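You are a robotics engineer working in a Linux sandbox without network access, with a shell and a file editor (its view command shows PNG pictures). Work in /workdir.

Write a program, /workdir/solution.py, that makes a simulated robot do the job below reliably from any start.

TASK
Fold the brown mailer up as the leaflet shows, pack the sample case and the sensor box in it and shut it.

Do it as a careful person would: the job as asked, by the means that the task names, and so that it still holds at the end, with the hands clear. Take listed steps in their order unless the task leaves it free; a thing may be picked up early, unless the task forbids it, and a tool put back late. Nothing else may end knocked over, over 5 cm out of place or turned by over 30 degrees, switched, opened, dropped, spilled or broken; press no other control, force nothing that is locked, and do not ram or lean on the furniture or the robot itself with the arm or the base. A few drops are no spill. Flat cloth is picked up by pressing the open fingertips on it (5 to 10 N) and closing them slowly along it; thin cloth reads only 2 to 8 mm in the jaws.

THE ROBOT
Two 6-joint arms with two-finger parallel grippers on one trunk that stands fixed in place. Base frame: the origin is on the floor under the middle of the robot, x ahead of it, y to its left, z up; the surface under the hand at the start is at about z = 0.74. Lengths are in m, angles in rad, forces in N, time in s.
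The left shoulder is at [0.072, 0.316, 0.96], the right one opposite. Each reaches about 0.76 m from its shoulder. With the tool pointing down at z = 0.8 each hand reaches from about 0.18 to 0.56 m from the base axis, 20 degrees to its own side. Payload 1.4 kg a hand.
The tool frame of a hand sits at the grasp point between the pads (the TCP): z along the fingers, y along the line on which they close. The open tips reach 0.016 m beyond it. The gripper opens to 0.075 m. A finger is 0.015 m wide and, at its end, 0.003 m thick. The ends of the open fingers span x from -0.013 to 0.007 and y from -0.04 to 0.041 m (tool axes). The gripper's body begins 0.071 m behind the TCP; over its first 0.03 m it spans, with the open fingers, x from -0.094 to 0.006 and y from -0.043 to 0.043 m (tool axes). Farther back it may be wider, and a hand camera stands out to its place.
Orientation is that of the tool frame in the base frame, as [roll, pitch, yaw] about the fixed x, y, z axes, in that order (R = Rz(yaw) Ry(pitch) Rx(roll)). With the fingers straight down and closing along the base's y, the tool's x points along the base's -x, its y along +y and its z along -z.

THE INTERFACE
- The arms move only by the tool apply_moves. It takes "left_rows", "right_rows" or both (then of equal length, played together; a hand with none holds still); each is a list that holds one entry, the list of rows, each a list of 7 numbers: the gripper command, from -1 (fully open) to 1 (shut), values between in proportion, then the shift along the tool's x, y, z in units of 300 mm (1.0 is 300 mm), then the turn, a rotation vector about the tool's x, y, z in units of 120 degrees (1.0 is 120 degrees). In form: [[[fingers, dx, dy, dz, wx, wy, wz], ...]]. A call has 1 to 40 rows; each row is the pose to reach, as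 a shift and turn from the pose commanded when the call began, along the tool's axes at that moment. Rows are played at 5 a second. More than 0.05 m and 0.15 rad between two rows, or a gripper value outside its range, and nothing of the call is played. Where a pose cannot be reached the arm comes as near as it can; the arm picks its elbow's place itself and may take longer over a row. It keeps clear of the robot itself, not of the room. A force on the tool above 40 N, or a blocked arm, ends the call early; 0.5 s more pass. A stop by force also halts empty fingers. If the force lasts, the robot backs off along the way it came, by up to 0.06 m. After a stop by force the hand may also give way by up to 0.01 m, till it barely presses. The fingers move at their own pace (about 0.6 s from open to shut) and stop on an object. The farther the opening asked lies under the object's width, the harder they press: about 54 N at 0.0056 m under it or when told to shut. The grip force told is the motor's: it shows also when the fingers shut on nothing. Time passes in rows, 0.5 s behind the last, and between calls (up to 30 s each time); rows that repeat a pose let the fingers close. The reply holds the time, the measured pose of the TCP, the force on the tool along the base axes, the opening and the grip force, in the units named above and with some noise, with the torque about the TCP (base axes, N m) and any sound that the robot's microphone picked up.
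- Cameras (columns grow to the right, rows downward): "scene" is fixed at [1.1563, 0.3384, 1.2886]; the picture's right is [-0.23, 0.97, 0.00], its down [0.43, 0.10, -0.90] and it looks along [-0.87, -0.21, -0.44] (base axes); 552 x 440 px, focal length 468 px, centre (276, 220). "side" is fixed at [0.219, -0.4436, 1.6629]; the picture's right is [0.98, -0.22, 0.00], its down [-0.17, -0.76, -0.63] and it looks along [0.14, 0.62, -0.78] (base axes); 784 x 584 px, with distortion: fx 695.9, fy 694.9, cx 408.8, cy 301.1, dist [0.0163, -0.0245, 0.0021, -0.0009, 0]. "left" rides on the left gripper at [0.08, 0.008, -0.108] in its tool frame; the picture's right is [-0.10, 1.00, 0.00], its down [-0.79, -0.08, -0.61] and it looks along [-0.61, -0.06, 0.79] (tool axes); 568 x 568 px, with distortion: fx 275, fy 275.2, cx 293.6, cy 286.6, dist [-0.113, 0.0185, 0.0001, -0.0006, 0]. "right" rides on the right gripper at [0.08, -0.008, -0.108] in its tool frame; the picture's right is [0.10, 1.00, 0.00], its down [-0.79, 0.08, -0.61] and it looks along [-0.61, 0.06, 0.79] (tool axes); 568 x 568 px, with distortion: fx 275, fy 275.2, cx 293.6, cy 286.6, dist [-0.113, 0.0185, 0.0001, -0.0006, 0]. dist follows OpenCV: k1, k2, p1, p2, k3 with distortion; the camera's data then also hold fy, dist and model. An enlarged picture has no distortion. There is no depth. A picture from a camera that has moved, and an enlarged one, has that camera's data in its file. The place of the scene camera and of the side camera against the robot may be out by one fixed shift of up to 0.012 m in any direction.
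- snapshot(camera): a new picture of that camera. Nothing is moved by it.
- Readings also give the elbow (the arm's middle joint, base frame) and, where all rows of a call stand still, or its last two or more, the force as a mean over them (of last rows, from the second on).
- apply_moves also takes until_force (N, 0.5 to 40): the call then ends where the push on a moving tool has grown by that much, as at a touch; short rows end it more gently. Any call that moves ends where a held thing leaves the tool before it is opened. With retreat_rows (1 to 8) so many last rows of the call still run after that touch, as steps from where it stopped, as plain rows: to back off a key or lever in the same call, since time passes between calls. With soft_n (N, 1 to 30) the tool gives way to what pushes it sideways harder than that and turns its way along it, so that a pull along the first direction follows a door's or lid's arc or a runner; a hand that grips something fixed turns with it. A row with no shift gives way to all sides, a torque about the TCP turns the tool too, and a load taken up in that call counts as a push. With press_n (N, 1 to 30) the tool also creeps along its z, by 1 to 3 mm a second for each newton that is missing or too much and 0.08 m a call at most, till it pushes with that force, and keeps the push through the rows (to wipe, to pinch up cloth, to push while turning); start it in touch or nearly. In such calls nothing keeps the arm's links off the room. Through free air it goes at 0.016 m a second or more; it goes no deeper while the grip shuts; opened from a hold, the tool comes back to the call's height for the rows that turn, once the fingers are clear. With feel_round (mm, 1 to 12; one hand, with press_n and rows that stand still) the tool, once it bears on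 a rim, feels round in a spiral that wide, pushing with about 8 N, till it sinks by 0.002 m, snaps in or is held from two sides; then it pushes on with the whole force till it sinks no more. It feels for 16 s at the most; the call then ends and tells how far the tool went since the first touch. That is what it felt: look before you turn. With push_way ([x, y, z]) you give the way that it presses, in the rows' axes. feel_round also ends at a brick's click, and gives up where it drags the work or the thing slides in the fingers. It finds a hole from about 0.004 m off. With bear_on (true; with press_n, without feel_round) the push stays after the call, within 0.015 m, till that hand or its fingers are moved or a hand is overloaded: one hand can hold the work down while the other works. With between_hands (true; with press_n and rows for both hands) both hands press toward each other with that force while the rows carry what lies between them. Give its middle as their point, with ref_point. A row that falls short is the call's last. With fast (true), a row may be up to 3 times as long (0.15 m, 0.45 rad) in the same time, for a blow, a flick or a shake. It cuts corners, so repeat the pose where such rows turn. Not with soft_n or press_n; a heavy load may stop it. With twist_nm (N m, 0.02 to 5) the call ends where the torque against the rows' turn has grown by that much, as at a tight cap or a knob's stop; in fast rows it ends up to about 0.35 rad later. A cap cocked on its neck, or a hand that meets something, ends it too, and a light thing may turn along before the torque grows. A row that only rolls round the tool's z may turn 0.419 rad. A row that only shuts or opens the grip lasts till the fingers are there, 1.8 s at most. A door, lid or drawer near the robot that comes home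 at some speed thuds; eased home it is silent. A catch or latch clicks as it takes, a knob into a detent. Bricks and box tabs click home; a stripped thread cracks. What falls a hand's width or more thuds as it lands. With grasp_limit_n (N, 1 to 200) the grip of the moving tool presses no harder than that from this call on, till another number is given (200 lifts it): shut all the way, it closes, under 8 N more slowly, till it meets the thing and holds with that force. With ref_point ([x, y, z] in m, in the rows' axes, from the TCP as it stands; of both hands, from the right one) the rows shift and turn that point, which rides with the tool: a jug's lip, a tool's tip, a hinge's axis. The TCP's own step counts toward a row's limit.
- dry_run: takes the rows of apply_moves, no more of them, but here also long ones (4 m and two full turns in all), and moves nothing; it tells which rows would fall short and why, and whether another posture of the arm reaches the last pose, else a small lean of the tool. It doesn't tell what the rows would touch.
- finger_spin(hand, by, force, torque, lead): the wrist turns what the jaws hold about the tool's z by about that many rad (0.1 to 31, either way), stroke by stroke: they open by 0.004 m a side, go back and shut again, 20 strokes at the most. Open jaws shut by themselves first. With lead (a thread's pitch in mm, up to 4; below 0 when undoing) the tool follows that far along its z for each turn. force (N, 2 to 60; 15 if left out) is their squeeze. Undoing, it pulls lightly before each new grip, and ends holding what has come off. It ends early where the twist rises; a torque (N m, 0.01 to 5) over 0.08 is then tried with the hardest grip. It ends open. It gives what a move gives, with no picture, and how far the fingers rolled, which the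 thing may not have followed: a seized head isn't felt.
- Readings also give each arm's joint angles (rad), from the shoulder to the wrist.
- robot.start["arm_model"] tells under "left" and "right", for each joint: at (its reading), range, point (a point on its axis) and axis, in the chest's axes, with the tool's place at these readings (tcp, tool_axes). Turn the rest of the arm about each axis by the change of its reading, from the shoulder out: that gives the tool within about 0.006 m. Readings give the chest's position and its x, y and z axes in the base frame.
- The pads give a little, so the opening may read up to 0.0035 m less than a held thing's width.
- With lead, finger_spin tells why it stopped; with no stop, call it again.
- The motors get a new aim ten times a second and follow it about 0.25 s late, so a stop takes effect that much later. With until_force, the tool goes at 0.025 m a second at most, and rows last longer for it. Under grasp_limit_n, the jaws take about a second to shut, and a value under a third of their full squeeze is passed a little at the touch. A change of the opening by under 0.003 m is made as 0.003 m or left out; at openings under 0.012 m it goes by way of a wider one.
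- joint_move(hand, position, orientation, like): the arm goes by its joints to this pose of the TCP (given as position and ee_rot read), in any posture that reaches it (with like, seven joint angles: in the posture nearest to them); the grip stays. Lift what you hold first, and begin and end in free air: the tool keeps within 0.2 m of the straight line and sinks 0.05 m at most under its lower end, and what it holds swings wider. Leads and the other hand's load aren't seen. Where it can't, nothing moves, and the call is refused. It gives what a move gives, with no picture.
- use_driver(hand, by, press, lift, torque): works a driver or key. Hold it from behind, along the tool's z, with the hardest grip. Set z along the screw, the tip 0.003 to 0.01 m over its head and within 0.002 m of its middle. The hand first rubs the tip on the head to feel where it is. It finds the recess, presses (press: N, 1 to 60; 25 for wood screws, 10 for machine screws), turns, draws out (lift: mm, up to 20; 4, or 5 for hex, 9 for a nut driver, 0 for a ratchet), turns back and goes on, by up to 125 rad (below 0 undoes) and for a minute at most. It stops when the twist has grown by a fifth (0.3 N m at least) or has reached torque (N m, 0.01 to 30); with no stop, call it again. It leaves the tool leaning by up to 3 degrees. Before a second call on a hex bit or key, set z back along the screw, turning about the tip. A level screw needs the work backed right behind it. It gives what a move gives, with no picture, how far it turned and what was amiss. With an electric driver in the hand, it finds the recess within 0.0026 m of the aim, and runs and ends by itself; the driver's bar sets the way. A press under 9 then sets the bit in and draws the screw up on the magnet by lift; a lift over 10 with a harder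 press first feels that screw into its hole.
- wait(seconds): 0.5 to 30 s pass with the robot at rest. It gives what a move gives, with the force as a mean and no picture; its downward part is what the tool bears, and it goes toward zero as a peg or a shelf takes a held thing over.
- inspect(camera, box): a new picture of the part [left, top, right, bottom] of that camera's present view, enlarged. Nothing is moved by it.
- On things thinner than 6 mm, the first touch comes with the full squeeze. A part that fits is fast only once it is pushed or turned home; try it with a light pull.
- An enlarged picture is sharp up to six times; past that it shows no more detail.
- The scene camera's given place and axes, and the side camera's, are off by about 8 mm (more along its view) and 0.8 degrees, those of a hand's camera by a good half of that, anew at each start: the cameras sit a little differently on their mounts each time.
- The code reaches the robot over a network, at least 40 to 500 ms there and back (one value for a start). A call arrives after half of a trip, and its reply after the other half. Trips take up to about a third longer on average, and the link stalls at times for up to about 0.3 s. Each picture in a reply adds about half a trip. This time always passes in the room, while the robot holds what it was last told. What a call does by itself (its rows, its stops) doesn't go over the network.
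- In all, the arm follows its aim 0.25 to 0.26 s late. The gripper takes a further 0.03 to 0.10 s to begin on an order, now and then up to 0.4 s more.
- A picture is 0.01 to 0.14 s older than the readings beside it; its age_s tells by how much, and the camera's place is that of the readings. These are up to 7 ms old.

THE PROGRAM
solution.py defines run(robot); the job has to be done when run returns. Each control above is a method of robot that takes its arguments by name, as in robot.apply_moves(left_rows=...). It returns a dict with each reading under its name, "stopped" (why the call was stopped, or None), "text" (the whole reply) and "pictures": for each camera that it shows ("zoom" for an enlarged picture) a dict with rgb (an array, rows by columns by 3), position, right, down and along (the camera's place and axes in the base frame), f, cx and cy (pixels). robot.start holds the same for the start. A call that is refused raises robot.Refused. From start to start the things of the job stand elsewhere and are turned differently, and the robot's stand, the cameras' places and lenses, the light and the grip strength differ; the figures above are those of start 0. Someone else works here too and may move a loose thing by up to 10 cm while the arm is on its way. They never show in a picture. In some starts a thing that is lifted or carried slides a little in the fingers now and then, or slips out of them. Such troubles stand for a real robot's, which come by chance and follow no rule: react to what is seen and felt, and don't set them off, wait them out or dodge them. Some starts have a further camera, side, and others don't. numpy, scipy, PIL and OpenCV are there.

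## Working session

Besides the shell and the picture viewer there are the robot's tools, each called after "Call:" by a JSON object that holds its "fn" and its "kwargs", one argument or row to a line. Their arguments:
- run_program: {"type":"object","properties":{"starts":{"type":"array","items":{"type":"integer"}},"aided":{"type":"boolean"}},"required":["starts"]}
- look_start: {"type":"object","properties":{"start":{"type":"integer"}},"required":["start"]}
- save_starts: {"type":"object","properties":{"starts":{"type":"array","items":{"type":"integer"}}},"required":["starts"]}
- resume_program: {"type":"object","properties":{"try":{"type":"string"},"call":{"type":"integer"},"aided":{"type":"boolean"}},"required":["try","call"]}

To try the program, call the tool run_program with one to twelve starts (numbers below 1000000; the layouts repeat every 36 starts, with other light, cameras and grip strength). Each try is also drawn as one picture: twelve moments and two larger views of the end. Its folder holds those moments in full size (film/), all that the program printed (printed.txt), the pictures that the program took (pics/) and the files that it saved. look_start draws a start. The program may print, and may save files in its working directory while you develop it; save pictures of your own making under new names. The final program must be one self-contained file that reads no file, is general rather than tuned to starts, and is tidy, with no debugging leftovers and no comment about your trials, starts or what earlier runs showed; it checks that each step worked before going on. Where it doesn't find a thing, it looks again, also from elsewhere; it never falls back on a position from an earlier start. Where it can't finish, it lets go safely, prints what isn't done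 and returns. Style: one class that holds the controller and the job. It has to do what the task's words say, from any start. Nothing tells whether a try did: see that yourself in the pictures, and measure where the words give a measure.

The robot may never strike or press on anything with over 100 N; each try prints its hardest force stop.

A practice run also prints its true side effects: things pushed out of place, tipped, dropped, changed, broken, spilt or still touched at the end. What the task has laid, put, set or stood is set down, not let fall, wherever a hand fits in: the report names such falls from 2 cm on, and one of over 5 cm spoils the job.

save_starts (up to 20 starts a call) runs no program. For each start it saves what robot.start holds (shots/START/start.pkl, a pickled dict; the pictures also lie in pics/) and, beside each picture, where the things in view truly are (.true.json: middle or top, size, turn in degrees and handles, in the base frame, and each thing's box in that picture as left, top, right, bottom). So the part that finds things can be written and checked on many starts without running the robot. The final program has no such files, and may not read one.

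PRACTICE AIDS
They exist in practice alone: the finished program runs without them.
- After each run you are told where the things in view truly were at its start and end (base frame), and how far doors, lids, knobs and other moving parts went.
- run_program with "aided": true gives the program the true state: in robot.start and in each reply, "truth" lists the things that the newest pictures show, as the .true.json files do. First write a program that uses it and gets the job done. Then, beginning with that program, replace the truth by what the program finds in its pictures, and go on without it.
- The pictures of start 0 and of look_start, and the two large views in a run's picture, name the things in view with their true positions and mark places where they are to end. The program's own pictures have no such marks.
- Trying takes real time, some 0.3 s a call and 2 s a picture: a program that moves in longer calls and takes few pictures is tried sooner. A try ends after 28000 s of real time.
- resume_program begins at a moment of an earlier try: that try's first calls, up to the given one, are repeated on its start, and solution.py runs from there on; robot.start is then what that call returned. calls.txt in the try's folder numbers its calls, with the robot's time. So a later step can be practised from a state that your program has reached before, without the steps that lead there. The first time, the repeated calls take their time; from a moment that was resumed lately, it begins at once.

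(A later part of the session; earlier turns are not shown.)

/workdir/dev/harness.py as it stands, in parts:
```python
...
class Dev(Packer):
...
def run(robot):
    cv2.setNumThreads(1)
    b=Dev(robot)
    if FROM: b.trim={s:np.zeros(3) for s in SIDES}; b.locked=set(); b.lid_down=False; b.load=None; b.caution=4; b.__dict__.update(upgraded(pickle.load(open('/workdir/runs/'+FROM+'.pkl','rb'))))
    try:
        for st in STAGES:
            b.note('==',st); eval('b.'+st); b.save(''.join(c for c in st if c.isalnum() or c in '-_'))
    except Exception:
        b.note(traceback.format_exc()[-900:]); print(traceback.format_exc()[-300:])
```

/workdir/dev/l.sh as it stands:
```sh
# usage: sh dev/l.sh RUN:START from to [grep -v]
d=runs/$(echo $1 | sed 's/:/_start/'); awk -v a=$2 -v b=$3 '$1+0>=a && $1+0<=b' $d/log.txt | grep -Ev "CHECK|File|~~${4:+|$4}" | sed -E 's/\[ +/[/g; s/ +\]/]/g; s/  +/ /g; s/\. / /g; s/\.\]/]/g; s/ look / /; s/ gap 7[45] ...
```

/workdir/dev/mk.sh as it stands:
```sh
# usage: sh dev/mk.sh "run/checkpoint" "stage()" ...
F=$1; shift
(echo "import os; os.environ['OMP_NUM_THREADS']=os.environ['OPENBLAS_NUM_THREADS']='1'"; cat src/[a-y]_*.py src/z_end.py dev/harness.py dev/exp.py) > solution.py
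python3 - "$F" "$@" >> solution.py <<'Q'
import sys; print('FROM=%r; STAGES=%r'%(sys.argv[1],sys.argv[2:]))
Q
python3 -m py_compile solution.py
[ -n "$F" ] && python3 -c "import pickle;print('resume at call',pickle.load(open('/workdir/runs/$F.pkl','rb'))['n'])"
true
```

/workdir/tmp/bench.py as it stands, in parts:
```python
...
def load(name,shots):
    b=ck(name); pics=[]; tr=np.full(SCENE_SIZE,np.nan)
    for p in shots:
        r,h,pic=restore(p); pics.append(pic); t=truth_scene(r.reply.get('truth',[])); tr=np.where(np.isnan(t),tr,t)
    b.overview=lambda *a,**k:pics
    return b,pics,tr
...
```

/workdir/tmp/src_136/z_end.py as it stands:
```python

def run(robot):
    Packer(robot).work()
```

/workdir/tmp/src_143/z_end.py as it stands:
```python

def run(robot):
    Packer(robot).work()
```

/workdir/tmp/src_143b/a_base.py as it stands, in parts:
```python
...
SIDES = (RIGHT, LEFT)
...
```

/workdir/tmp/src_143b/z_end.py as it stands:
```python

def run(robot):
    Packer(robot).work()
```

Call:
{"fn": "resume_program", "kwargs": {
  "try": "142_start184",
  "call": 232,
  "aided": true
}}

```text
start 184: the program ran to its end; ended at 829 s after 149 calls; force stops 1, the hardest at 40 N; side effects: none; picture: runs/148_start184/film.png
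truly, at the start (base frame, m): brown mailer middle [0.467, 0.093, 0.741], turned -165.0 degrees; sample case middle [0.374, 0.407, 0.749], turned -57.0 degrees; brown mailer inside top [0.468, 0.09, 0.743], turned -165.0 degrees; sensor box middle [0.461, -0.361, 0.75], turned 82.0 degrees; brown mailer right front ear middle [0.311, 0.153, 0.741], turned to -0.0 degrees (shut 90.0, open 0.0); brown mailer front wall middle [0.441, 0.189, 0.741], turned to 0.0 degrees (shut 90.0, open 0.0); brown mailer right outer wall middle [0.331, 0.057, 0.741], turned to -0.0 degrees (shut 90.0, open 0.0); brown mailer right wall top middle [0.296, 0.048, 0.741], turned to -0.0 degrees (shut 90.0, open 0.0); brown mailer right inner wall middle [0.262, 0.038, 0.741], turned to -0.0 degrees (shut 90.0, open 0.0); brown mailer left front ear middle [0.572, 0.223, 0.741], turned to -0.0 degrees (shut 90.0, open 0.0); brown mailer right back ear middle [0.362, -0.036, 0.741], turned to 0.0 degrees (shut 90.0, open 0.0); brown mailer back wall middle [0.492, -0.002, 0.741], turned to -0.0 degrees (shut 90.0, open 0.0); brown mailer left outer wall middle [0.603, 0.13, 0.741], turned to 0.0 degrees (shut 90.0, open 0.0); brown mailer right lid wing middle [0.401, -0.129, 0.741], turned to 0.0 degrees (shut 90.0, open 0.0); brown mailer left wall top middle [0.638, 0.139, 0.741], turned to 0.0 degrees (shut 90.0, open 0.0); brown mailer tuck flap middle [0.542, -0.187, 0.741], turned to -0.0 degrees (shut 90.0, open 0.0)
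truly, at the end (base frame, m): brown mailer middle [0.364, -0.012, 0.741], turned -92.0 degrees; sample case middle [0.374, 0.407, 0.749], turned -57.0 degrees; brown mailer inside top [0.368, -0.012, 0.743], turned -92.0 degrees; sensor box middle [0.461, -0.361, 0.75], turned 82.0 degrees; brown mailer right lid wing middle [0.427, -0.136, 0.873], turned to 0.0 degrees (shut 90.0, open 0.0); brown mailer left lid wing middle [0.437, 0.106, 0.873], turned to 0.2 degrees (shut 90.0, open 0.0); brown mailer left wall top middle [0.369, 0.093, 0.806], turned to 93.1 degrees (shut 90.0, open 0.0); brown mailer right wall top middle [0.36, -0.117, 0.806], turned to 93.2 degrees (shut 90.0, open 0.0); brown mailer left front ear middle [0.332, 0.094, 0.773], turned to 89.6 degrees (shut 90.0, open 0.0); brown mailer left outer wall middle [0.369, 0.096, 0.774], turned to 89.6 degrees (shut 90.0, open 0.0); brown mailer left inner wall middle [0.368, 0.089, 0.774], turned to 86.2 degrees (shut 90.0, open 0.0); brown mailer right outer wall middle [0.36, -0.121, 0.774], turned to 89.6 degrees (shut 90.0, open 0.0); brown mailer right inner wall middle [0.36, -0.114, 0.774], turned to 86.2 degrees (shut 90.0, open 0.0); brown mailer right front ear middle [0.323, -0.116, 0.773], turned to 89.6 degrees (shut 90.0, open 0.0); brown mailer left back ear middle [0.405, 0.091, 0.773], turned to 89.6 degrees (shut 90.0, open 0.0); brown mailer right back ear middle [0.397, -0.119, 0.773], turned to 89.6 degrees (shut 90.0, open 0.0)
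truly, parts that move: brown mailer right front ear turns from 90 (shut) to 0 (open) degrees: -0 at the start, -0 to 130.8 on the way, 89.6 at the end; brown mailer front wall turns from 90 (shut) to 0 (open) degrees: 0 at the start, -0.1 to 92 on the way, 89.3 at the end; brown mailer right outer wall turns from 90 (shut) to 0 (open) degrees: -0 at the start, -0 to 110.5 on the way, 89.6 at the end; brown mailer right wall top turns from 90 (shut) to 0 (open) degrees: -0 at the start, -0 to 99 on the way, 93.2 at the end; brown mailer right inner wall turns from 90 (shut) to 0 (open) degrees: -0 at the start, -0 to 108.1 on the way, 86.2 at the end; brown mailer left front ear turns from 90 (shut) to 0 (open) degrees: -0 at the start, -0 to 130.3 on the way, 89.6 at the end; brown mailer right back ear turns from 90 (shut) to 0 (open) degrees: 0 at the start, 0 to 130.3 on the way, 89.6 at the end; brown mailer back wall turns from 90 (shut) to 0 (open) degrees: -0 at the start, -0.2 to 92 on the way, 89.3 at the end
```

```bash
cd /workdir; W=170 sh dev/l.sh 148:184 232 660 "VIA" | head -60
```

```text
232 == let_go()
238 == find_mailer()
256 l 0.90 d[0.1 0.4 0.3] box[368.7 -6.7 -90] e[0.7 -0.7 0] front=52(0.9) rfe=67(-) rbe=63!66(1.0) ro=50!46(0.5) ri=3!10(1.0) lfe=65(0.8) lo=41(0.9) lr=2(-) li=8!12(1.0) 
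256 r 0.89 d[-0.4 0.2 0.1] box[368.6 -7 -90] e[0.6 -1 -0] ro=50!46(0.7) ri=2!10(1.0) lbe=58!63(0.9) lo=42!39(0.9) li=8!12(1.0) lw=0(1.0)
256 l 0.92 d[0.3 0.2 0.3] box[368.6 -6.9 -90] e[0.6 -0.9 0] ro=51!46(0.7) ri=2!10(1.0) li=8!12(-)
256 == attempt('fold',b.fold_tray,2)
256 == fold_tray
259 r 0.77 d[-1.5 2.1 0.2] box[366.8 -8.3 -90.1] e[-1.2 -2.3 -0.1] rbe=67(0.7) ro=50!46(0.6) ri=4!10(0.9) lbe=61(0.6) li=8!12(-)
261 pinch r err [0.4 -1 -3.3] gap 1.9 box[368 -8 -91] rbe:75 ro:46 ri:10 li:12
262 top r err [-9.3 0.9 14.6] gap 1.9 box[385 9 -88] front:44 back:81 rbe:91 ro:46 ri:10 li:12
268 r 0.90 d[2.1 3.3 -0] box[389.5 2.1 -90.6] e[0.5 0.1 -0.6] back=32(0.9) rfe=60(0.8) rbe=59!66(1.0) ro=43(0.8) rr=9!4(1.0) ri=6!10(1.0) lo=44!40(0.8) li=8!12(0.9)
268 == stand_walls
274 r 0.76 d[-0.2 0.3 0] box[388.9 2.4 -90.3] e[-0.1 0.4 -0.3] rbe=66(0.8) ro=46(0.7) rr=7!4(-) lo=45!40(-) li=8!12(-)
278 swept r err [-7 10.4 8.7] box[389 2 -90] front:59 rr:4 ri:10 lo:40 li:12
280 swept r err [-6.3 6.5 1.9] front:77 rfe:74 rr:4 ri:10 lfe:71 lo:40 li:12
282 pinch r err [-1.8 9.8 9.1] gap 2.5 box[400 2 -86] front:63 rfe:67 rr:4 ri:10 lo:39 li:12
284 up r err [-4.9 13 11.7] gap 2.5 front:89 rfe:85 rr:4 ri:10 lfe:85 lo:39 li:12
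289 hauled r err [-2.7 15.5 13.2] gap 2.5 box[382 -7 -89] front:92 rfe:88 rr:4 ri:10 lfe:88 lo:39 li:12
293 hauled r err [-1.5 -0.8 12.7] gap 2.5 box[366 -11 -90] front:92 rfe:88 rr:4 ri:10 lfe:88 lo:39 li:12
295 l 0.83 d[-10.8 2.9 -0.4] box[362.4 -10.6 -89.8] e[-3.6 0.4 0.2] front=95(0.8) rfe=84!88(-) rbe=69!66(0.7) ro=49!44(-) rr=7!4(-) lfe=87(-) lo=44!39(0.9) li=8!12(-)
295 TIGHT ['left'] {'limit': 9}
297 over l err [-0.8 -3.6 -4.6] gap 67.9 rfe:88 rbe:66 ro:44 rr:4 ri:10 lo:35 li:12
302 press l err [4.1 0.6 3.7] gap 67.5 rfe:88 rbe:66 ro:44 rr:4 ri:10 lo:34 li:12
306 r 0.75 d[-1.3 -2.8 0] box[365.1 -11.9 -89.8] e[-0.9 -0.9 0.2] rfe=90(0.7) rbe=66(0.7) ro=44(0.7) rr=7!4(-) lo=44!34(1.0) li=9!12(-)
308 pinch r err [0.8 -3.6 -2.1] gap 1.9 rbe:75 rr:4 ri:10 lo:34 li:12
309 top r err [2.7 -2.2 -1.8] gap 1.9 box[363 -12 -92] rbe:90 rr:4 ri:10 lbe:88 lo:34
310 both l err [-1.4 -3.5 -1.5] gap 67.8 rfe:85 rbe:90 rr:4 ri:10 lfe:84 lbe:89 lo:35 li:12
314 r 0.86 d[-0.6 6.5 0.2] box[363.6 -12.7 -92.1] e[0.6 -0.7 -0.1] front=86(0.9) back=90(0.9) rfe=81(0.7) rbe=80(1.0) ro=39(0.7) rr=7!4(-) lfe=84(-) lbe=88(0.7) lo=44!36(
314 WALLS 85.58 89.55 0
314 == latch 1
316 r 0.86 d[0.9 -0.3 0] box[364.2 -11.9 -92.2] e[1.2 0.1 -0.2] rbe=87(0.9) rr=7!4(-) lo=43!35(0.9) li=9!12(-)
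319 upright r err [9.7 -3.1 -6.8] gap 50.7 rfe:90 rbe:90 ro:90 rr:18 ri:20 lo:35 li:12
321 level r err [0.4 -4.2 -3.2] gap 51.2 rfe:90 ro:90 rr:76 ri:20 lo:35 li:12
324 ridge r err [0.5 -4.4 -2.9] gap 51.9 rfe:90 ro:90 rr:99 ri:23 lo:35 li:12
326 past r err [-10.1 -1.1 -2] gap 36.2 rfe:90 ro:90 rr:99 ri:30 lo:35 li:12
327 deep r err [-5.4 -2.3 -2.1] gap 39.3 rfe:90 ro:90 rr:99 ri:53 lo:35 li:12
329 grip 16.5 15.0
331 > stopped in row 1 (left hand): the force on the tool passed its limit at 40 N (the readings are from after the stop); the commanded pose is now the measured one
331 EASED left
333 grip 8.9 20.1
334 > heard: click, click
335 24 r err [3.3 -0.3 -3.4] gap 9.2 rfe:90 ro:90 rr:82 ri:99 lfe:79 lo:35 li:12
335 [-5.7, 3.5, 24.8] 17.9 22.61
342 seat r err [-0.7 -6.9 -1.3] gap 63.9 rfe:90 ro:90 rr:94 ri:86 lfe:79 lo:35 li:12
342 [0.9, -2.1, 30.8]
345 r 0.86 d[-0.5 0.1 0.1] box[364.3 -12.2 -92.2] e[1.3 0.8 -0.2] rfe=90(-) rbe=90(-) ro=90(-) rr=90!93(0.9) ri=90(-) lfe=84!79(0.6) lo=44!35(-) li=9!12(-)
349 seat r err [1.1 -6.7 -0.9] gap 63.9 rr:94 ri:86 lfe:79 lo:34 li:12
349 [0.6, -0.7, 29.6]
352 == latch -1
354 l 0.75 d[-2.7 2.5 0.4] box[364.8 -14.8 -91.5] e[0.8 -1.8 0.5] front=88(0.7) rr=94(0.7) ri=86(0.9) lo=35(0.8)
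357 upright l err [-14 -11.6 -12.2] gap 50.5 lfe:90 lo:90 lr:20 li:18
359 level l err [-1.6 -12 -8.9] gap 51.0 lfe:90 lo:90 lr:83 li:24
362 ridge l err [1 -13.4 -4.8] gap 52.0 lfe:90 lo:89 lr:98 li:25
364 past l err [9.6 -9 -11.2] gap 36.4 lfe:89 lo:89 lr:98 li:43
365 deep l err [0.7 -11.7 -12.8] gap 39.4 lfe:90 lo:89 lr:98 li:63
367 grip 8.9 19.1
368 > heard: click, click
369 24 l err [-4.8 -13.9 -15.9] gap 9.0 lfe:90 lo:90 lr:81 li:99
369 [-3.3, -7.3, 22.8] 19.5 10.11
376 seat l err [0.3 -15.1 -4.2] gap 63.6 lfe:90 lo:90 lr:94 li:86
```

```bash
cd /workdir; ls runs/142_start184/looks | sed -n '28,50p' | tr '\n' ' '; cat > dev/exp.py <<'Q'
def _at_look(s,path):
    d=pickle.load(open('/workdir/runs/'+path+'.pkl','rb'))
    s.__dict__.update({k:d[k] for k in('n','reply','sent','push','motors','gap','heading')}); s.adrift=set(); s.trim={h:np.zeros(3) for h in SIDES}
Dev.at_look=_at_look
Q
sed -i "s/b.save(''.join(c for c in st if c.isalnum() or c in '-_'))/b.save(''.join(c for c in st if c.isalnum() or c in '-_')[:40])/" dev/harness.py
sh dev/mk.sh "142_start184/mishap232" "at_look('142_start184/looks/0255')" "retire(LEFT)" "find_mailer()" "attempt('fold',b.fold_tray,2)"
```

```text
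0122.pkl 0124.pkl 0126.pkl 0128.pkl 0131.pkl 0133.pkl 0135.pkl 0137.pkl 0141.pkl 0150.pkl 0153.pkl 0162.pkl 0165.pkl 0170.pkl 0179.pkl 0184.pkl 0189.pkl 0198.pkl 0206.pkl 0221.pkl 0240.pkl 0242.pkl 0244.pkl resume at call 232
```

Call:
{"fn": "resume_program", "kwargs": {
  "try": "142_start184",
  "call": 255,
  "aided": true
}}

```text
start 184: the program ran to its end; ended at 901 s after 155 calls; force stops 0; side effects: none; picture: runs/149_start184/film.png
truly, at the start (base frame, m): brown mailer middle [0.467, 0.093, 0.741], turned -165.0 degrees; sample case middle [0.374, 0.407, 0.749], turned -57.0 degrees; brown mailer inside top [0.468, 0.09, 0.743], turned -165.0 degrees; sensor box middle [0.461, -0.361, 0.75], turned 82.0 degrees; brown mailer right front ear middle [0.311, 0.153, 0.741], turned to -0.0 degrees (shut 90.0, open 0.0); brown mailer front wall middle [0.441, 0.189, 0.741], turned to 0.0 degrees (shut 90.0, open 0.0); brown mailer right outer wall middle [0.331, 0.057, 0.741], turned to -0.0 degrees (shut 90.0, open 0.0); brown mailer right wall top middle [0.296, 0.048, 0.741], turned to -0.0 degrees (shut 90.0, open 0.0); brown mailer right inner wall middle [0.262, 0.038, 0.741], turned to -0.0 degrees (shut 90.0, open 0.0); brown mailer left front ear middle [0.572, 0.223, 0.741], turned to -0.0 degrees (shut 90.0, open 0.0); brown mailer right back ear middle [0.362, -0.036, 0.741], turned to 0.0 degrees (shut 90.0, open 0.0); brown mailer back wall middle [0.492, -0.002, 0.741], turned to -0.0 degrees (shut 90.0, open 0.0); brown mailer left outer wall middle [0.603, 0.13, 0.741], turned to 0.0 degrees (shut 90.0, open 0.0); brown mailer right lid wing middle [0.401, -0.129, 0.741], turned to 0.0 degrees (shut 90.0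, open 0.0); brown mailer left wall top middle [0.638, 0.139, 0.741], turned to 0.0 degrees (shut 90.0, open 0.0); brown mailer tuck flap middle [0.542, -0.187, 0.741], turned to -0.0 degrees (shut 90.0, open 0.0)
truly, at the end (base frame, m): brown mailer middle [0.363, -0.01, 0.741], turned -91.0 degrees; sample case middle [0.374, 0.407, 0.749], turned -57.0 degrees; brown mailer inside top [0.367, -0.01, 0.743], turned -91.0 degrees; sensor box middle [0.461, -0.361, 0.75], turned 82.0 degrees; brown mailer right lid wing middle [0.428, -0.133, 0.873], turned to 0.0 degrees (shut 90.0, open 0.0); brown mailer left lid wing middle [0.434, 0.11, 0.873], turned to 0.0 degrees (shut 90.0, open 0.0); brown mailer left wall top middle [0.366, 0.095, 0.806], turned to 93.1 degrees (shut 90.0, open 0.0); brown mailer right wall top middle [0.36, -0.115, 0.806], turned to 93.3 degrees (shut 90.0, open 0.0); brown mailer left outer wall middle [0.366, 0.099, 0.774], turned to 89.6 degrees (shut 90.0, open 0.0); brown mailer left inner wall middle [0.366, 0.091, 0.774], turned to 86.3 degrees (shut 90.0, open 0.0); brown mailer left front ear middle [0.329, 0.096, 0.773], turned to 89.6 degrees (shut 90.0, open 0.0); brown mailer right outer wall middle [0.36, -0.118, 0.774], turned to 89.6 degrees (shut 90.0, open 0.0); brown mailer right inner wall middle [0.36, -0.111, 0.774], turned to 86.0 degrees (shut 90.0, open 0.0); brown mailer right front ear middle [0.323, -0.114, 0.773], turned to 89.6 degrees (shut 90.0, open 0.0); brown mailer left back ear middle [0.403, 0.094, 0.773], turned to 89.6 degrees (shut 90.0, open 0.0); brown mailer lid middle [0.431, -0.012, 0.871], turned to -0.0 degrees (shut 90.0, open 0.0)
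truly, parts that move: brown mailer right front ear turns from 90 (shut) to 0 (open) degrees: -0 at the start, -0 to 90.1 on the way, 89.6 at the end; brown mailer front wall turns from 90 (shut) to 0 (open) degrees: 0 at the start, 0 to 92 on the way, 89.3 at the end; brown mailer right outer wall turns from 90 (shut) to 0 (open) degrees: -0 at the start, -0 to 90.4 on the way, 89.6 at the end; brown mailer right wall top turns from 90 (shut) to 0 (open) degrees: -0 at the start, -0 to 99 on the way, 93.3 at the end; brown mailer right inner wall turns from 90 (shut) to 0 (open) degrees: -0 at the start, -0 to 110.8 on the way, 86 at the end; brown mailer left front ear turns from 90 (shut) to 0 (open) degrees: -0 at the start, -0 to 94.6 on the way, 89.6 at the end; brown mailer right back ear turns from 90 (shut) to 0 (open) degrees: 0 at the start, 0 to 96 on the way, 89.6 at the end; brown mailer back wall turns from 90 (shut) to 0 (open) degrees: -0 at the start, -0 to 92 on the way, 89.3 at the end
```

```bash
cd /workdir; W=150 sh dev/l.sh 149:184 232 345 "VIA" | head -40; tail -3 runs/149_start184/log.txt | cut -c1-150
```

```text
232 == at_look('142_start184/looks/0255')
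255 == retire(LEFT)
256 == find_mailer()
274 l 0.85 d[-0.7 0.2 0.1] box[369.1 -7 -90.2] e[-3.9 -1 -0.2] front=56(0.8) rfe=73!67(-) ro=49!46(0.4) ri=6!10(1.0) lfe=68(0.9) lbe=59!63(1.0) lo=39(
274 r 0.85 d[0.6 -1.4 -0.1] box[369.8 -6.6 -90] e[-3.2 -0.6 -0] rfe=69(0.8) ro=46(0.7) rr=7!4(-) lfe=64(-) lbe=59!63(0.9) TILT21
274 l 0.91 d[0.1 -0.2 0.1] box[369.8 -6.6 -90] e[-3.2 -0.6 -0] front=52(1.0) rr=7!4(-) TILT21
274 == attempt('fold',b.fold_tray,2)
274 == fold_tray
277 level l err [-0.4 -5.1 -2.6] gap 0.0 rr:4 ri:10 lbe:63
277 [-0.4 -50.2 2.8]
279 r 0.80 d[-0.7 2.7 0] box[366.9 -7.5 -89.9] e[-1.1 -1.5 0.1] lw=0(0.9)
281 pinch r err [-0.6 -0.4 -0.7] gap 1.9 rbe:74 rr:4 ri:10
282 top r err [1.8 0.6 -0.8] gap 1.9 box[367 -6 -91] front:48 back:84 rbe:89 rr:4 ri:10 lbe:78
288 r 0.79 d[2.7 4.4 0] box[368.1 -4.4 -91.1] e[1.1 1.6 -0.1] front=48(0.9) back=32(0.8) ro=42!46(0.8) rr=9!4(-) ri=5!10(0.4)
293 r 0.70 d[-2.1 -0.2 0.1] box[367.4 -7.1 -90.6] e[0.4 -1.1 0.4] ro=46(0.5) rr=9!4(-) ri=5!10(1.0)
295 pinch r err [2.3 -3.2 -4.2] gap 1.9 box[367 -8 -91] rbe:75 rr:4 ri:10 lbe:63
296 top r err [1.7 -7 -2.3] gap 1.9 box[368 -7 -84] front:45 back:86 rbe:96 rr:4 ri:10
302 r 0.87 d[-1.9 -0.7 -0] box[388.6 -1.8 -89.6] e[0.6 1.2 -0.6] front=45(0.9) back=36(1.0) rr=8!4(0.7) ri=7!10(0.9) lbe=59!63(0.9)
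302 == stand_walls
308 r 0.78 d[-0.6 0.7 0] box[388.1 -2.2 -89.6] e[0.1 0.8 -0.6] lfe=68(1.0) lbe=59!63(-) lo=43(-)
312 swept r err [-6.6 11.4 9.8] box[388 -3 -89] front:60 rr:4 ri:10 lbe:63
314 swept r err [-5.1 6 2.9] front:78 rfe:76 rr:4 ri:10 lfe:73 lbe:63
316 pinch r err [-1.5 7.8 9.9] gap 2.5 box[398 -2 -85] front:63 rr:4 ri:10 lbe:63
318 up r err [-4.7 12.4 13.2] gap 2.5 front:89 rfe:86 rr:4 ri:10 lfe:85 lbe:63
323 hauled r err [-0.7 16.8 14.4] gap 2.5 box[383 -8 -89] front:92 rfe:88 rr:4 ri:10 lfe:88 lbe:63
326 hauled r err [-0.3 0.4 14.6] gap 2.5 box[367 -10 -89] front:92 rfe:88 rr:4 ri:10 lfe:88 lbe:63
328 l 0.86 d[-10.2 2.6 -0.4] box[363.5 -10.1 -89.2] e[-3.5 -0.1 -0.2] front=94(0.7) back=33(1.0) rfe=84!88(-) ro=50!45(-) lfe=85(-) lbe=62(0.9) lo=43!
328 TIGHT ['left'] {'limit': 9}
329 TIGHT ['left'] {'limit': 9}
330 over l err [-1.1 -4.7 -3.4] gap 67.9 rfe:88 ro:45 rr:4 ri:10 lo:35
335 press l err [2.5 -0.3 3.8] gap 67.5 rfe:88 ro:45 rr:4 ri:10 lfe:92 lo:34
339 r 0.80 d[-1.3 -1.7 0.1] box[364.8 -11.8 -88.9] e[-1.2 -1.8 0.1] rfe=90(0.7) ro=45(0.6) lfe=85!92(-) lo=42!34(0.9)
341 pinch r err [-0.4 -2.4 -3.4] gap 1.9 box[365 -10 -90] rbe:75 rr:4 ri:10 lfe:91 lo:34
342 top r err [3.2 -1.2 -2] gap 1.9 box[362 -11 -91] rbe:89 rr:4 ri:10 lfe:91 lbe:88 lo:34
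343 both l err [-1.5 -2.7 -1.7] gap 67.8 rbe:90 rr:4 ri:10 lbe:92 lo:35
408 CHECKPOINT latch408 t 896.1 real 415 cpu 28
410 CHECKPOINT fold_tray410 t 900.6 real 418 cpu 28
410 CHECKPOINT attemptfoldbfold_tray2 t 900.6 real 418 cpu 28
```

```bash
cd /workdir; : > dev/exp.py; sh dev/mk.sh "" "work()"; cp -r src tmp/src_150
```

```text
(no output)
```

Call:
{"fn": "run_program", "kwargs": {
  "starts": [1068,217,219,240,248,224,243,239,220,250,241,226],
  "aided": true
}}

```text
start 1068: the program ran to its end; ended at 1029 s after 431 calls; force stops 0; side effects: none; picture: runs/150_start1068/film.png
truly, at the start (base frame, m): brown mailer middle [0.375, -0.133, 0.741], turned 33.0 degrees; sample case middle [0.352, 0.318, 0.749], turned -15.0 degrees; brown mailer inside top [0.373, -0.129, 0.743], turned 33.0 degrees; sensor box middle [0.329, -0.409, 0.75], turned 6.0 degrees; brown mailer lid middle [0.268, 0.032, 0.741], turned to 0.0 degrees (shut 90.0, open 0.0); brown mailer tuck flap middle [0.217, 0.111, 0.741], turned to -0.0 degrees (shut 90.0, open 0.0); brown mailer right lid wing middle [0.369, 0.099, 0.741], turned to 0.0 degrees (shut 90.0, open 0.0); brown mailer back wall middle [0.321, -0.049, 0.741], turned to -0.0 degrees (shut 90.0, open 0.0); brown mailer left lid wing middle [0.165, -0.033, 0.741], turned to 0.0 degrees (shut 90.0, open 0.0); brown mailer left outer wall middle [0.256, -0.209, 0.741], turned to 0.0 degrees (shut 90.0, open 0.0); brown mailer right back ear middle [0.435, 0.023, 0.741], turned to 0.0 degrees (shut 90.0, open 0.0); brown mailer left wall top middle [0.226, -0.229, 0.741], turned to 0.0 degrees (shut 90.0, open 0.0); brown mailer left back ear middle [0.208, -0.124, 0.741], turned to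 0.0 degrees (shut 90.0, open 0.0); brown mailer left inner wall middle [0.197, -0.248, 0.741], turned to 0.0 degrees (shut 90.0, open 0.0); brown mailer left front ear middle [0.315, -0.288, 0.741], turned to -0.0 degrees (shut 90.0, open 0.0); brown mailer front wall middle [0.429, -0.216, 0.741], turned to 0.0 degrees (shut 90.0, open 0.0)
truly, at the end (base frame, m): brown mailer middle [0.402, -0.004, 0.741], turned -89.0 degrees; sample case middle [0.388, -0.015, 0.752], turned -86.0 degrees; brown mailer inside top [0.406, -0.004, 0.743], turned -89.0 degrees; sensor box middle [0.441, -0.013, 0.753], turned 93.0 degrees; brown mailer right wall top middle [0.404, -0.109, 0.806], turned to 93.0 degrees (shut 90.0, open 0.0); brown mailer left wall top middle [0.4, 0.102, 0.806], turned to 92.9 degrees (shut 90.0, open 0.0); brown mailer right outer wall middle [0.404, -0.112, 0.774], turned to 89.6 degrees (shut 90.0, open 0.0); brown mailer right front ear middle [0.367, -0.109, 0.773], turned to 89.6 degrees (shut 90.0, open 0.0); brown mailer right lid wing middle [0.403, -0.101, 0.78], turned to 89.1 degrees (shut 90.0, open 0.0); brown mailer right inner wall middle [0.403, -0.105, 0.774], turned to 86.4 degrees (shut 90.0, open 0.0); brown mailer left outer wall middle [0.4, 0.105, 0.774], turned to 89.6 degrees (shut 90.0, open 0.0); brown mailer left front ear middle [0.363, 0.101, 0.773], turned to 89.6 degrees (shut 90.0, open 0.0); brown mailer left lid wing middle [0.4, 0.094, 0.78], turned to 89.1 degrees (shut 90.0, open 0.0); brown mailer right back ear middle [0.439, -0.108, 0.772], turned to 89.6 degrees (shut 90.0, open 0.0); brown mailer left inner wall middle [0.4, 0.098, 0.774], turned to 86.5 degrees (shut 90.0, open 0.0); brown mailer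 left back ear middle [0.436, 0.102, 0.772], turned to 89.6 degrees (shut 90.0, open 0.0)
truly, parts that move: brown mailer lid turns from 90 (shut) to 0 (open) degrees: 0 at the start, -1.4 to 90.9 on the way, 90.9 at the end; brown mailer tuck flap turns from 90 (shut) to 0 (open) degrees: -0 at the start, -0.5 to 128.4 on the way, 88.7 at the end; brown mailer right lid wing turns from 90 (shut) to 0 (open) degrees: 0 at the start, 0 to 92.8 on the way, 89.1 at the end; brown mailer back wall turns from 90 (shut) to 0 (open) degrees: -0 at the start, -0.6 to 92 on the way, 91.2 at the end; brown mailer left lid wing turns from 90 (shut) to 0 (open) degrees: 0 at the start, 0 to 94.8 on the way, 89.1 at the end; brown mailer left outer wall turns from 90 (shut) to 0 (open) degrees: 0 at the start, 0 to 106.9 on the way, 89.6 at the end; brown mailer right back ear turns from 90 (shut) to 0 (open) degrees: 0 at the start, 0 to 134.7 on the way, 89.6 at the end; brown mailer left wall top turns from 90 (shut) to 0 (open) degrees: 0 at the start, 0 to 98.1 on the way, 92.9 at the end
Trying again to fold the mailer up: the mailer is not where it was.
The mailer is folded, packed and shut.

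start 217: the program ran to its end; ended at 964 s after 393 calls; force stops 0; side effects: none; picture: runs/150_start217/film.png
truly, at the start (base frame, m): brown mailer middle [0.411, 0.107, 0.741], turned 25.0 degrees; sample case middle [0.464, 0.479, 0.749], turned -102.0 degrees; brown mailer inside top [0.41, 0.11, 0.743], turned 25.0 degrees; sensor box middle [0.479, -0.228, 0.75], turned -177.0 degrees; brown mailer lid middle [0.327, 0.284, 0.741], turned to 0.0 degrees (shut 90.0, open 0.0); brown mailer back wall middle [0.369, 0.196, 0.741], turned to -0.0 degrees (shut 90.0, open 0.0); brown mailer left lid wing middle [0.217, 0.233, 0.741], turned to 0.0 degrees (shut 90.0, open 0.0); brown mailer left back ear middle [0.248, 0.137, 0.741], turned to 0.0 degrees (shut 90.0, open 0.0); brown mailer tuck flap middle [0.286, 0.369, 0.741], turned to -0.0 degrees (shut 90.0, open 0.0); brown mailer right lid wing middle [0.436, 0.337, 0.741], turned to 0.0 degrees (shut 90.0, open 0.0); brown mailer right back ear middle [0.491, 0.253, 0.741], turned to 0.0 degrees (shut 90.0, open 0.0); brown mailer left outer wall middle [0.284, 0.046, 0.741], turned to 0.0 degrees (shut 90.0, open 0.0); brown mailer left wall top middle [0.252, 0.03, 0.741], turned to 0.0 degrees (shut 90.0, open 0.0); brown mailer right outer wall middle [0.539, 0.167, 0.741], turned to 0.0 degrees (shut 90.0, open 0.0); brown mailer left inner wall middle [0.22, 0.015, 0.741], turned to 0.0 degrees (shut 90.0, open 0.0); brown mailer right wall top middle [0.571, 0.183, 0.741], turned to 0.0 degrees (shut 90.0, open 0.0)
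truly, at the end (base frame, m): brown mailer middle [0.403, -0.003, 0.741], turned -88.0 degrees; sample case middle [0.387, -0.009, 0.752], turned 94.0 degrees; brown mailer inside top [0.407, -0.003, 0.743], turned -88.0 degrees; sensor box middle [0.441, -0.006, 0.753], turned -87.0 degrees; brown mailer right wall top middle [0.408, -0.108, 0.806], turned to 93.0 degrees (shut 90.0, open 0.0); brown mailer left wall top middle [0.399, 0.102, 0.806], turned to 93.0 degrees (shut 90.0, open 0.0); brown mailer right outer wall middle [0.408, -0.112, 0.774], turned to 89.6 degrees (shut 90.0, open 0.0); brown mailer right front ear middle [0.371, -0.11, 0.773], turned to 89.6 degrees (shut 90.0, open 0.0); brown mailer right lid wing middle [0.407, -0.101, 0.78], turned to 89.1 degrees (shut 90.0, open 0.0); brown mailer left outer wall middle [0.399, 0.105, 0.774], turned to 89.6 degrees (shut 90.0, open 0.0); brown mailer right inner wall middle [0.408, -0.105, 0.774], turned to 86.4 degrees (shut 90.0, open 0.0); brown mailer left front ear middle [0.362, 0.1, 0.773], turned to 89.6 degrees (shut 90.0, open 0.0); brown mailer left lid wing middle [0.399, 0.094, 0.78], turned to 89.1 degrees (shut 90.0, open 0.0); brown mailer left inner wall middle [0.399, 0.098, 0.774], turned to 86.4 degrees (shut 90.0, open 0.0); brown mailer right back ear middle [0.444, -0.107, 0.772], turned to 89.6 degrees (shut 90.0, open 0.0); brown mailer left back ear middle [0.435, 0.103, 0.772], turned to 89.6 degrees (shut 90.0, open 0.0)
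truly, parts that move: brown mailer lid turns from 90 (shut) to 0 (open) degrees: 0 at the start, -1.2 to 90.9 on the way, 90.9 at the end; brown mailer back wall turns from 90 (shut) to 0 (open) degrees: -0 at the start, -0 to 92 on the way, 91.2 at the end; brown mailer left lid wing turns from 90 (shut) to 0 (open) degrees: 0 at the start, -1 to 93.8 on the way, 89.1 at the end; brown mailer left back ear turns from 90 (shut) to 0 (open) degrees: 0 at the start, 0 to 127.4 on the way, 89.6 at the end; brown mailer tuck flap turns from 90 (shut) to 0 (open) degrees: -0 at the start, -0.4 to 129.4 on the way, 88.7 at the end; brown mailer right lid wing turns from 90 (shut) to 0 (open) degrees: 0 at the start, 0 to 93.8 on the way, 89.1 at the end; brown mailer right back ear turns from 90 (shut) to 0 (open) degrees: 0 at the start, 0 to 130.2 on the way, 89.6 at the end; brown mailer left outer wall turns from 90 (shut) to 0 (open) degrees: 0 at the start, 0 to 108 on the way, 89.6 at the end
The mailer is folded, packed and shut.

start 219: the program ran to its end; ended at 917 s after 407 calls; force stops 0; side effects: none; picture: runs/150_start219/film.png
truly, at the start (base frame, m): brown mailer middle [0.397, 0.145, 0.741], turned 21.0 degrees; sample case middle [0.482, 0.516, 0.749], turned 35.0 degrees; brown mailer inside top [0.396, 0.148, 0.743], turned 21.0 degrees; sensor box middle [0.437, -0.248, 0.75], turned -94.0 degrees; brown mailer tuck flap middle [0.292, 0.415, 0.741], turned to -0.0 degrees (shut 90.0, open 0.0); brown mailer lid middle [0.326, 0.328, 0.741], turned to 0.0 degrees (shut 90.0, open 0.0); brown mailer left lid wing middle [0.212, 0.285, 0.741], turned to 0.0 degrees (shut 90.0, open 0.0); brown mailer right lid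 wing middle [0.438, 0.373, 0.741], turned to 0.0 degrees (shut 90.0, open 0.0); brown mailer back wall middle [0.361, 0.237, 0.741], turned to -0.0 degrees (shut 90.0, open 0.0); brown mailer left back ear middle [0.236, 0.187, 0.741], turned to 0.0 degrees (shut 90.0, open 0.0); brown mailer left front ear middle [0.307, 0.004, 0.741], turned to -0.0 degrees (shut 90.0, open 0.0); brown mailer right back ear middle [0.487, 0.285, 0.741], turned to 0.0 degrees (shut 90.0, open 0.0)
truly, at the end (base frame, m): brown mailer middle [0.397, 0.0, 0.741], turned -89.0 degrees; sample case middle [0.382, -0.018, 0.752], turned -86.0 degrees; brown mailer left wall top middle [0.395, 0.105, 0.806], turned to 93.0 degrees (shut 90.0, open 0.0); brown mailer right wall top middle [0.4, -0.106, 0.806], turned to 93.1 degrees (shut 90.0, open 0.0); brown mailer left outer wall middle [0.395, 0.108, 0.774], turned to 89.6 degrees (shut 90.0, open 0.0); brown mailer right outer wall middle [0.4, -0.109, 0.774], turned to 89.6 degrees (shut 90.0, open 0.0); brown mailer left lid wing middle [0.395, 0.097, 0.78], turned to 89.1 degrees (shut 90.0, open 0.0); brown mailer left front ear middle [0.358, 0.104, 0.773], turned to 89.6 degrees (shut 90.0, open 0.0); brown mailer right lid wing middle [0.399, -0.098, 0.78], turned to 89.1 degrees (shut 90.0, open 0.0); brown mailer left inner wall middle [0.395, 0.101, 0.774], turned to 86.4 degrees (shut 90.0, open 0.0); brown mailer right inner wall middle [0.399, -0.102, 0.774], turned to 86.2 degrees (shut 90.0, open 0.0); brown mailer left back ear middle [0.431, 0.106, 0.772], turned to 89.6 degrees (shut 90.0, open 0.0); brown mailer lid middle [0.397, 0.0, 0.804], turned to 90.9 degrees (shut 90.0, open 0.0); brown mailer front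 wall middle [0.33, -0.002, 0.774], turned to 89.2 degrees (shut 90.0, open 0.0); brown mailer tuck flap middle [0.333, -0.002, 0.773], turned to 88.8 degrees (shut 90.0, open 0.0); brown mailer back wall middle [0.463, 0.001, 0.774], turned to 91.2 degrees (shut 90.0, open 0.0)
truly, parts that move: brown mailer tuck flap turns from 90 (shut) to 0 (open) degrees: -0 at the start, -0.3 to 127.8 on the way, 88.8 at the end; brown mailer lid turns from 90 (shut) to 0 (open) degrees: 0 at the start, -1.7 to 90.9 on the way, 90.9 at the end; brown mailer left lid wing turns from 90 (shut) to 0 (open) degrees: 0 at the start, 0 to 95.2 on the way, 89.1 at the end; brown mailer right lid wing turns from 90 (shut) to 0 (open) degrees: 0 at the start, -0.3 to 92.1 on the way, 89.1 at the end; brown mailer back wall turns from 90 (shut) to 0 (open) degrees: -0 at the start, -0.1 to 92 on the way, 91.2 at the end; brown mailer left back ear turns from 90 (shut) to 0 (open) degrees: 0 at the start, 0 to 128.4 on the way, 89.6 at the end; brown mailer left front ear turns from 90 (shut) to 0 (open) degrees: -0 at the start, -0 to 131.9 on the way, 89.6 at the end; brown mailer right back ear turns from 90 (shut) to 0 (open) degrees: 0 at the start, 0 to 129.6 on the way, 89.6 at the end
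The mailer is folded, packed and shut.

start 240: the program ran to its end; ended at 1047 s after 408 calls; force stops 0; side effects: none; picture: runs/150_start240/film.png
truly, at the start (base frame, m): brown mailer middle [0.375, -0.133, 0.741], turned 33.0 degrees; sample case middle [0.352, 0.318, 0.749], turned -15.0 degrees; brown mailer inside top [0.373, -0.129, 0.743], turned 33.0 degrees; sensor box middle [0.329, -0.409, 0.75], turned 6.0 degrees; brown mailer lid middle [0.268, 0.032, 0.741], turned to 0.0 degrees (shut 90.0, open 0.0); brown mailer tuck flap middle [0.217, 0.111, 0.741], turned to -0.0 degrees (shut 90.0, open 0.0); brown mailer right lid wing middle [0.369, 0.099, 0.741], turned to 0.0 degrees (shut 90.0, open 0.0); brown mailer back wall middle [0.321, -0.049, 0.741], turned to -0.0 degrees (shut 90.0, open 0.0); brown mailer left lid wing middle [0.165, -0.033, 0.741], turned to 0.0 degrees (shut 90.0, open 0.0); brown mailer right back ear middle [0.435, 0.023, 0.741], turned to 0.0 degrees (shut 90.0, open 0.0); brown mailer left front ear middle [0.315, -0.288, 0.741], turned to -0.0 degrees (shut 90.0, open 0.0); brown mailer left outer wall middle [0.256, -0.209, 0.741], turned to 0.0 degrees (shut 90.0, open 0.0); brown mailer left wall top middle [0.226, -0.229, 0.741], turned to 0.0 degrees (shut 90.0, open 0.0); brown mailer left back ear middle [0.208, -0.124, 0.741], turned to 0.0 degrees (shut 90.0, open 0.0); brown mailer front wall middle [0.429, -0.216, 0.741], turned to 0.0 degrees (shut 90.0, open 0.0); brown mailer left inner wall middle [0.197, -0.248, 0.741], turned to 0.0 degrees (shut 90.0, open 0.0)
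truly, at the end (base frame, m): brown mailer middle [0.397, -0.009, 0.741], turned -87.0 degrees; sample case middle [0.379, -0.016, 0.752], turned -84.0 degrees; brown mailer inside top [0.401, -0.008, 0.743], turned -87.0 degrees; sensor box middle [0.434, -0.016, 0.753], turned 94.0 degrees; brown mailer right wall top middle [0.402, -0.114, 0.806], turned to 93.3 degrees (shut 90.0, open 0.0); brown mailer left wall top middle [0.392, 0.097, 0.806], turned to 92.9 degrees (shut 90.0, open 0.0); brown mailer right outer wall middle [0.402, -0.117, 0.774], turned to 89.6 degrees (shut 90.0, open 0.0); brown mailer right front ear middle [0.365, -0.115, 0.773], turned to 89.6 degrees (shut 90.0, open 0.0); brown mailer right lid wing middle [0.401, -0.106, 0.78], turned to 89.1 degrees (shut 90.0, open 0.0); brown mailer right inner wall middle [0.402, -0.11, 0.774], turned to 86.1 degrees (shut 90.0, open 0.0); brown mailer right back ear middle [0.438, -0.112, 0.772], turned to 89.6 degrees (shut 90.0, open 0.0); brown mailer left outer wall middle [0.391, 0.1, 0.774], turned to 89.6 degrees (shut 90.0, open 0.0); brown mailer left lid wing middle [0.392, 0.089, 0.78], turned to 89.1 degrees (shut 90.0, open 0.0); brown mailer left front ear middle [0.355, 0.095, 0.773], turned to 89.6 degrees (shut 90.0, open 0.0); brown mailer left inner wall middle [0.392, 0.093, 0.774], turned to 86.5 degrees (shut 90.0, open 0.0); brown mailer left back ear middle [0.427, 0.098, 0.772], turned to 89.6 degrees (shut 90.0, open 0.0)
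truly, parts that move: brown mailer lid turns from 90 (shut) to 0 (open) degrees: 0 at the start, -1.9 to 90.9 on the way, 90.9 at the end; brown mailer tuck flap turns from 90 (shut) to 0 (open) degrees: -0 at the start, -0 to 126.1 on the way, 88.8 at the end; brown mailer right lid wing turns from 90 (shut) to 0 (open) degrees: 0 at the start, -0.1 to 92.9 on the way, 89.1 at the end; brown mailer back wall turns from 90 (shut) to 0 (open) degrees: -0 at the start, -0.5 to 91.2 on the way, 91.2 at the end; brown mailer left lid wing turns from 90 (shut) to 0 (open) degrees: 0 at the start, 0 to 93.9 on the way, 89.1 at the end; brown mailer right back ear turns from 90 (shut) to 0 (open) degrees: 0 at the start, 0 to 131.3 on the way, 89.6 at the end; brown mailer left front ear turns from 90 (shut) to 0 (open) degrees: -0 at the start, -0 to 131.8 on the way, 89.6 at the end; brown mailer left outer wall turns from 90 (shut) to 0 (open) degrees: 0 at the start, -0.1 to 109.2 on the way, 89.6 at the end
The mailer is folded, packed and shut.

start 248: the program ran to its end; ended at 918 s after 378 calls; force stops 0; side effects: none; picture: runs/150_start248/film.png
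truly, at the start (base frame, m): brown mailer middle [0.498, -0.007, 0.741], turned 46.0 degrees; sample case middle [0.541, 0.42, 0.749], turned -74.0 degrees; brown mailer inside top [0.495, -0.004, 0.743], turned 46.0 degrees; sensor box middle [0.429, -0.358, 0.75], turned -149.0 degrees; brown mailer left inner wall middle [0.35, -0.16, 0.741], turned to 0.0 degrees (shut 90.0, open 0.0); brown mailer left wall top middle [0.375, -0.134, 0.741], turned to 0.0 degrees (shut 90.0, open 0.0); brown mailer left outer wall middle [0.4, -0.108, 0.741], turned to 0.0 degrees (shut 90.0, open 0.0); brown mailer left back ear middle [0.334, -0.036, 0.741], turned to 0.0 degrees (shut 90.0, open 0.0); brown mailer left front ear middle [0.474, -0.172, 0.741], turned to -0.0 degrees (shut 90.0, open 0.0); brown mailer left lid wing middle [0.271, 0.043, 0.741], turned to 0.0 degrees (shut 90.0, open 0.0); brown mailer back wall middle [0.426, 0.062, 0.741], turned to -0.0 degrees (shut 90.0, open 0.0); brown mailer tuck flap middle [0.289, 0.195, 0.741], turned to -0.0 degrees (shut 90.0, open 0.0); brown mailer front wall middle [0.569, -0.075, 0.741], turned to 0.0 degrees (shut 90.0, open 0.0); brown mailer lid middle [0.356, 0.13, 0.741], turned to 0.0 degrees (shut 90.0, open 0.0); brown mailer right lid wing middle [0.439, 0.218, 0.741], turned to 0.0 degrees (shut 90.0, open 0.0)
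truly, at the end (base frame, m): brown mailer middle [0.398, -0.007, 0.741], turned -88.0 degrees; sample case middle [0.382, -0.013, 0.752], turned 94.0 degrees; brown mailer inside top [0.402, -0.007, 0.743], turned -88.0 degrees; sensor box middle [0.437, -0.013, 0.753], turned -88.0 degrees; brown mailer right wall top middle [0.401, -0.112, 0.806], turned to 93.1 degrees (shut 90.0, open 0.0); brown mailer left wall top middle [0.395, 0.098, 0.806], turned to 93.0 degrees (shut 90.0, open 0.0); brown mailer right outer wall middle [0.401, -0.115, 0.774], turned to 89.6 degrees (shut 90.0, open 0.0); brown mailer right front ear middle [0.364, -0.113, 0.773], turned to 89.6 degrees (shut 90.0, open 0.0); brown mailer right lid wing middle [0.401, -0.104, 0.78], turned to 89.1 degrees (shut 90.0, open 0.0); brown mailer right inner wall middle [0.401, -0.108, 0.774], turned to 86.3 degrees (shut 90.0, open 0.0); brown mailer left outer wall middle [0.395, 0.102, 0.774], turned to 89.6 degrees (shut 90.0, open 0.0); brown mailer right back ear middle [0.437, -0.111, 0.772], turned to 89.6 degrees (shut 90.0, open 0.0); brown mailer left front ear middle [0.358, 0.097, 0.773], turned to 89.6 degrees (shut 90.0, open 0.0); brown mailer left lid wing middle [0.395, 0.091, 0.78], turned to 89.1 degrees (shut 90.0, open 0.0); brown mailer left inner wall middle [0.396, 0.095, 0.774], turned to 86.4 degrees (shut 90.0, open 0.0); brown mailer left back ear middle [0.431, 0.099, 0.772], turned to 89.6 degrees (shut 90.0, open 0.0)
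truly, parts that move: brown mailer left inner wall turns from 90 (shut) to 0 (open) degrees: 0 at the start, -0.1 to 110 on the way, 86.4 at the end; brown mailer left wall top turns from 90 (shut) to 0 (open) degrees: 0 at the start, 0 to 99.2 on the way, 93 at the end; brown mailer left outer wall turns from 90 (shut) to 0 (open) degrees: 0 at the start, 0 to 110.1 on the way, 89.6 at the end; brown mailer left back ear turns from 90 (shut) to 0 (open) degrees: 0 at the start, 0 to 128.6 on the way, 89.6 at the end; brown mailer left front ear turns from 90 (shut) to 0 (open) degrees: -0 at the start, -0 to 130.2 on the way, 89.6 at the end; brown mailer left lid wing turns from 90 (shut) to 0 (open) degrees: 0 at the start, -0.6 to 94 on the way, 89.1 at the end; brown mailer back wall turns from 90 (shut) to 0 (open) degrees: -0 at the start, -0 to 92 on the way, 91.2 at the end; brown mailer tuck flap turns from 90 (shut) to 0 (open) degrees: -0 at the start, -0 to 124.9 on the way, 88.8 at the end
The mailer is folded, packed and shut.

start 224: the program ran to its end; ended at 934 s after 434 calls; force stops 0; side effects: none; picture: runs/150_start224/film.png
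truly, at the start (base frame, m): brown mailer middle [0.535, 0.203, 0.741], turned 97.0 degrees; sample case middle [0.545, 0.495, 0.749], turned -177.0 degrees; brown mailer inside top [0.531, 0.202, 0.743], turned 97.0 degrees; sensor box middle [0.704, -0.14, 0.75], turned 39.0 degrees; brown mailer right lid wing middle [0.324, 0.299, 0.741], turned to 0.0 degrees (shut 90.0, open 0.0); brown mailer right back ear middle [0.421, 0.325, 0.741], turned to 0.0 degrees (shut 90.0, open 0.0); brown mailer right inner wall middle [0.509, 0.413, 0.741], turned to 0.0 degrees (shut 90.0, open 0.0)
truly, at the end (base frame, m): brown mailer middle [0.4, -0.002, 0.741], turned -88.0 degrees; sample case middle [0.388, -0.009, 0.752], turned 93.0 degrees; brown mailer inside top [0.404, -0.002, 0.743], turned -88.0 degrees; sensor box middle [0.44, -0.013, 0.753], turned 93.0 degrees; brown mailer right wall top middle [0.404, -0.107, 0.806], turned to 93.1 degrees (shut 90.0, open 0.0); brown mailer left wall top middle [0.397, 0.103, 0.806], turned to 93.1 degrees (shut 90.0, open 0.0); brown mailer right outer wall middle [0.404, -0.111, 0.774], turned to 89.6 degrees (shut 90.0, open 0.0); brown mailer right front ear middle [0.367, -0.108, 0.773], turned to 89.6 degrees (shut 90.0, open 0.0); brown mailer right lid wing middle [0.403, -0.1, 0.78], turned to 89.1 degrees (shut 90.0, open 0.0); brown mailer right inner wall middle [0.403, -0.104, 0.774], turned to 86.3 degrees (shut 90.0, open 0.0); brown mailer left outer wall middle [0.397, 0.106, 0.774], turned to 89.6 degrees (shut 90.0, open 0.0); brown mailer left lid wing middle [0.397, 0.095, 0.78], turned to 89.1 degrees (shut 90.0, open 0.0); brown mailer left front ear middle [0.36, 0.102, 0.773], turned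 to 89.6 degrees (shut 90.0, open 0.0); brown mailer left inner wall middle [0.397, 0.099, 0.774], turned to 86.3 degrees (shut 90.0, open 0.0); brown mailer right back ear middle [0.439, -0.106, 0.772], turned to 89.6 degrees (shut 90.0, open 0.0); brown mailer left back ear middle [0.433, 0.104, 0.772], turned to 89.6 degrees (shut 90.0, open 0.0)
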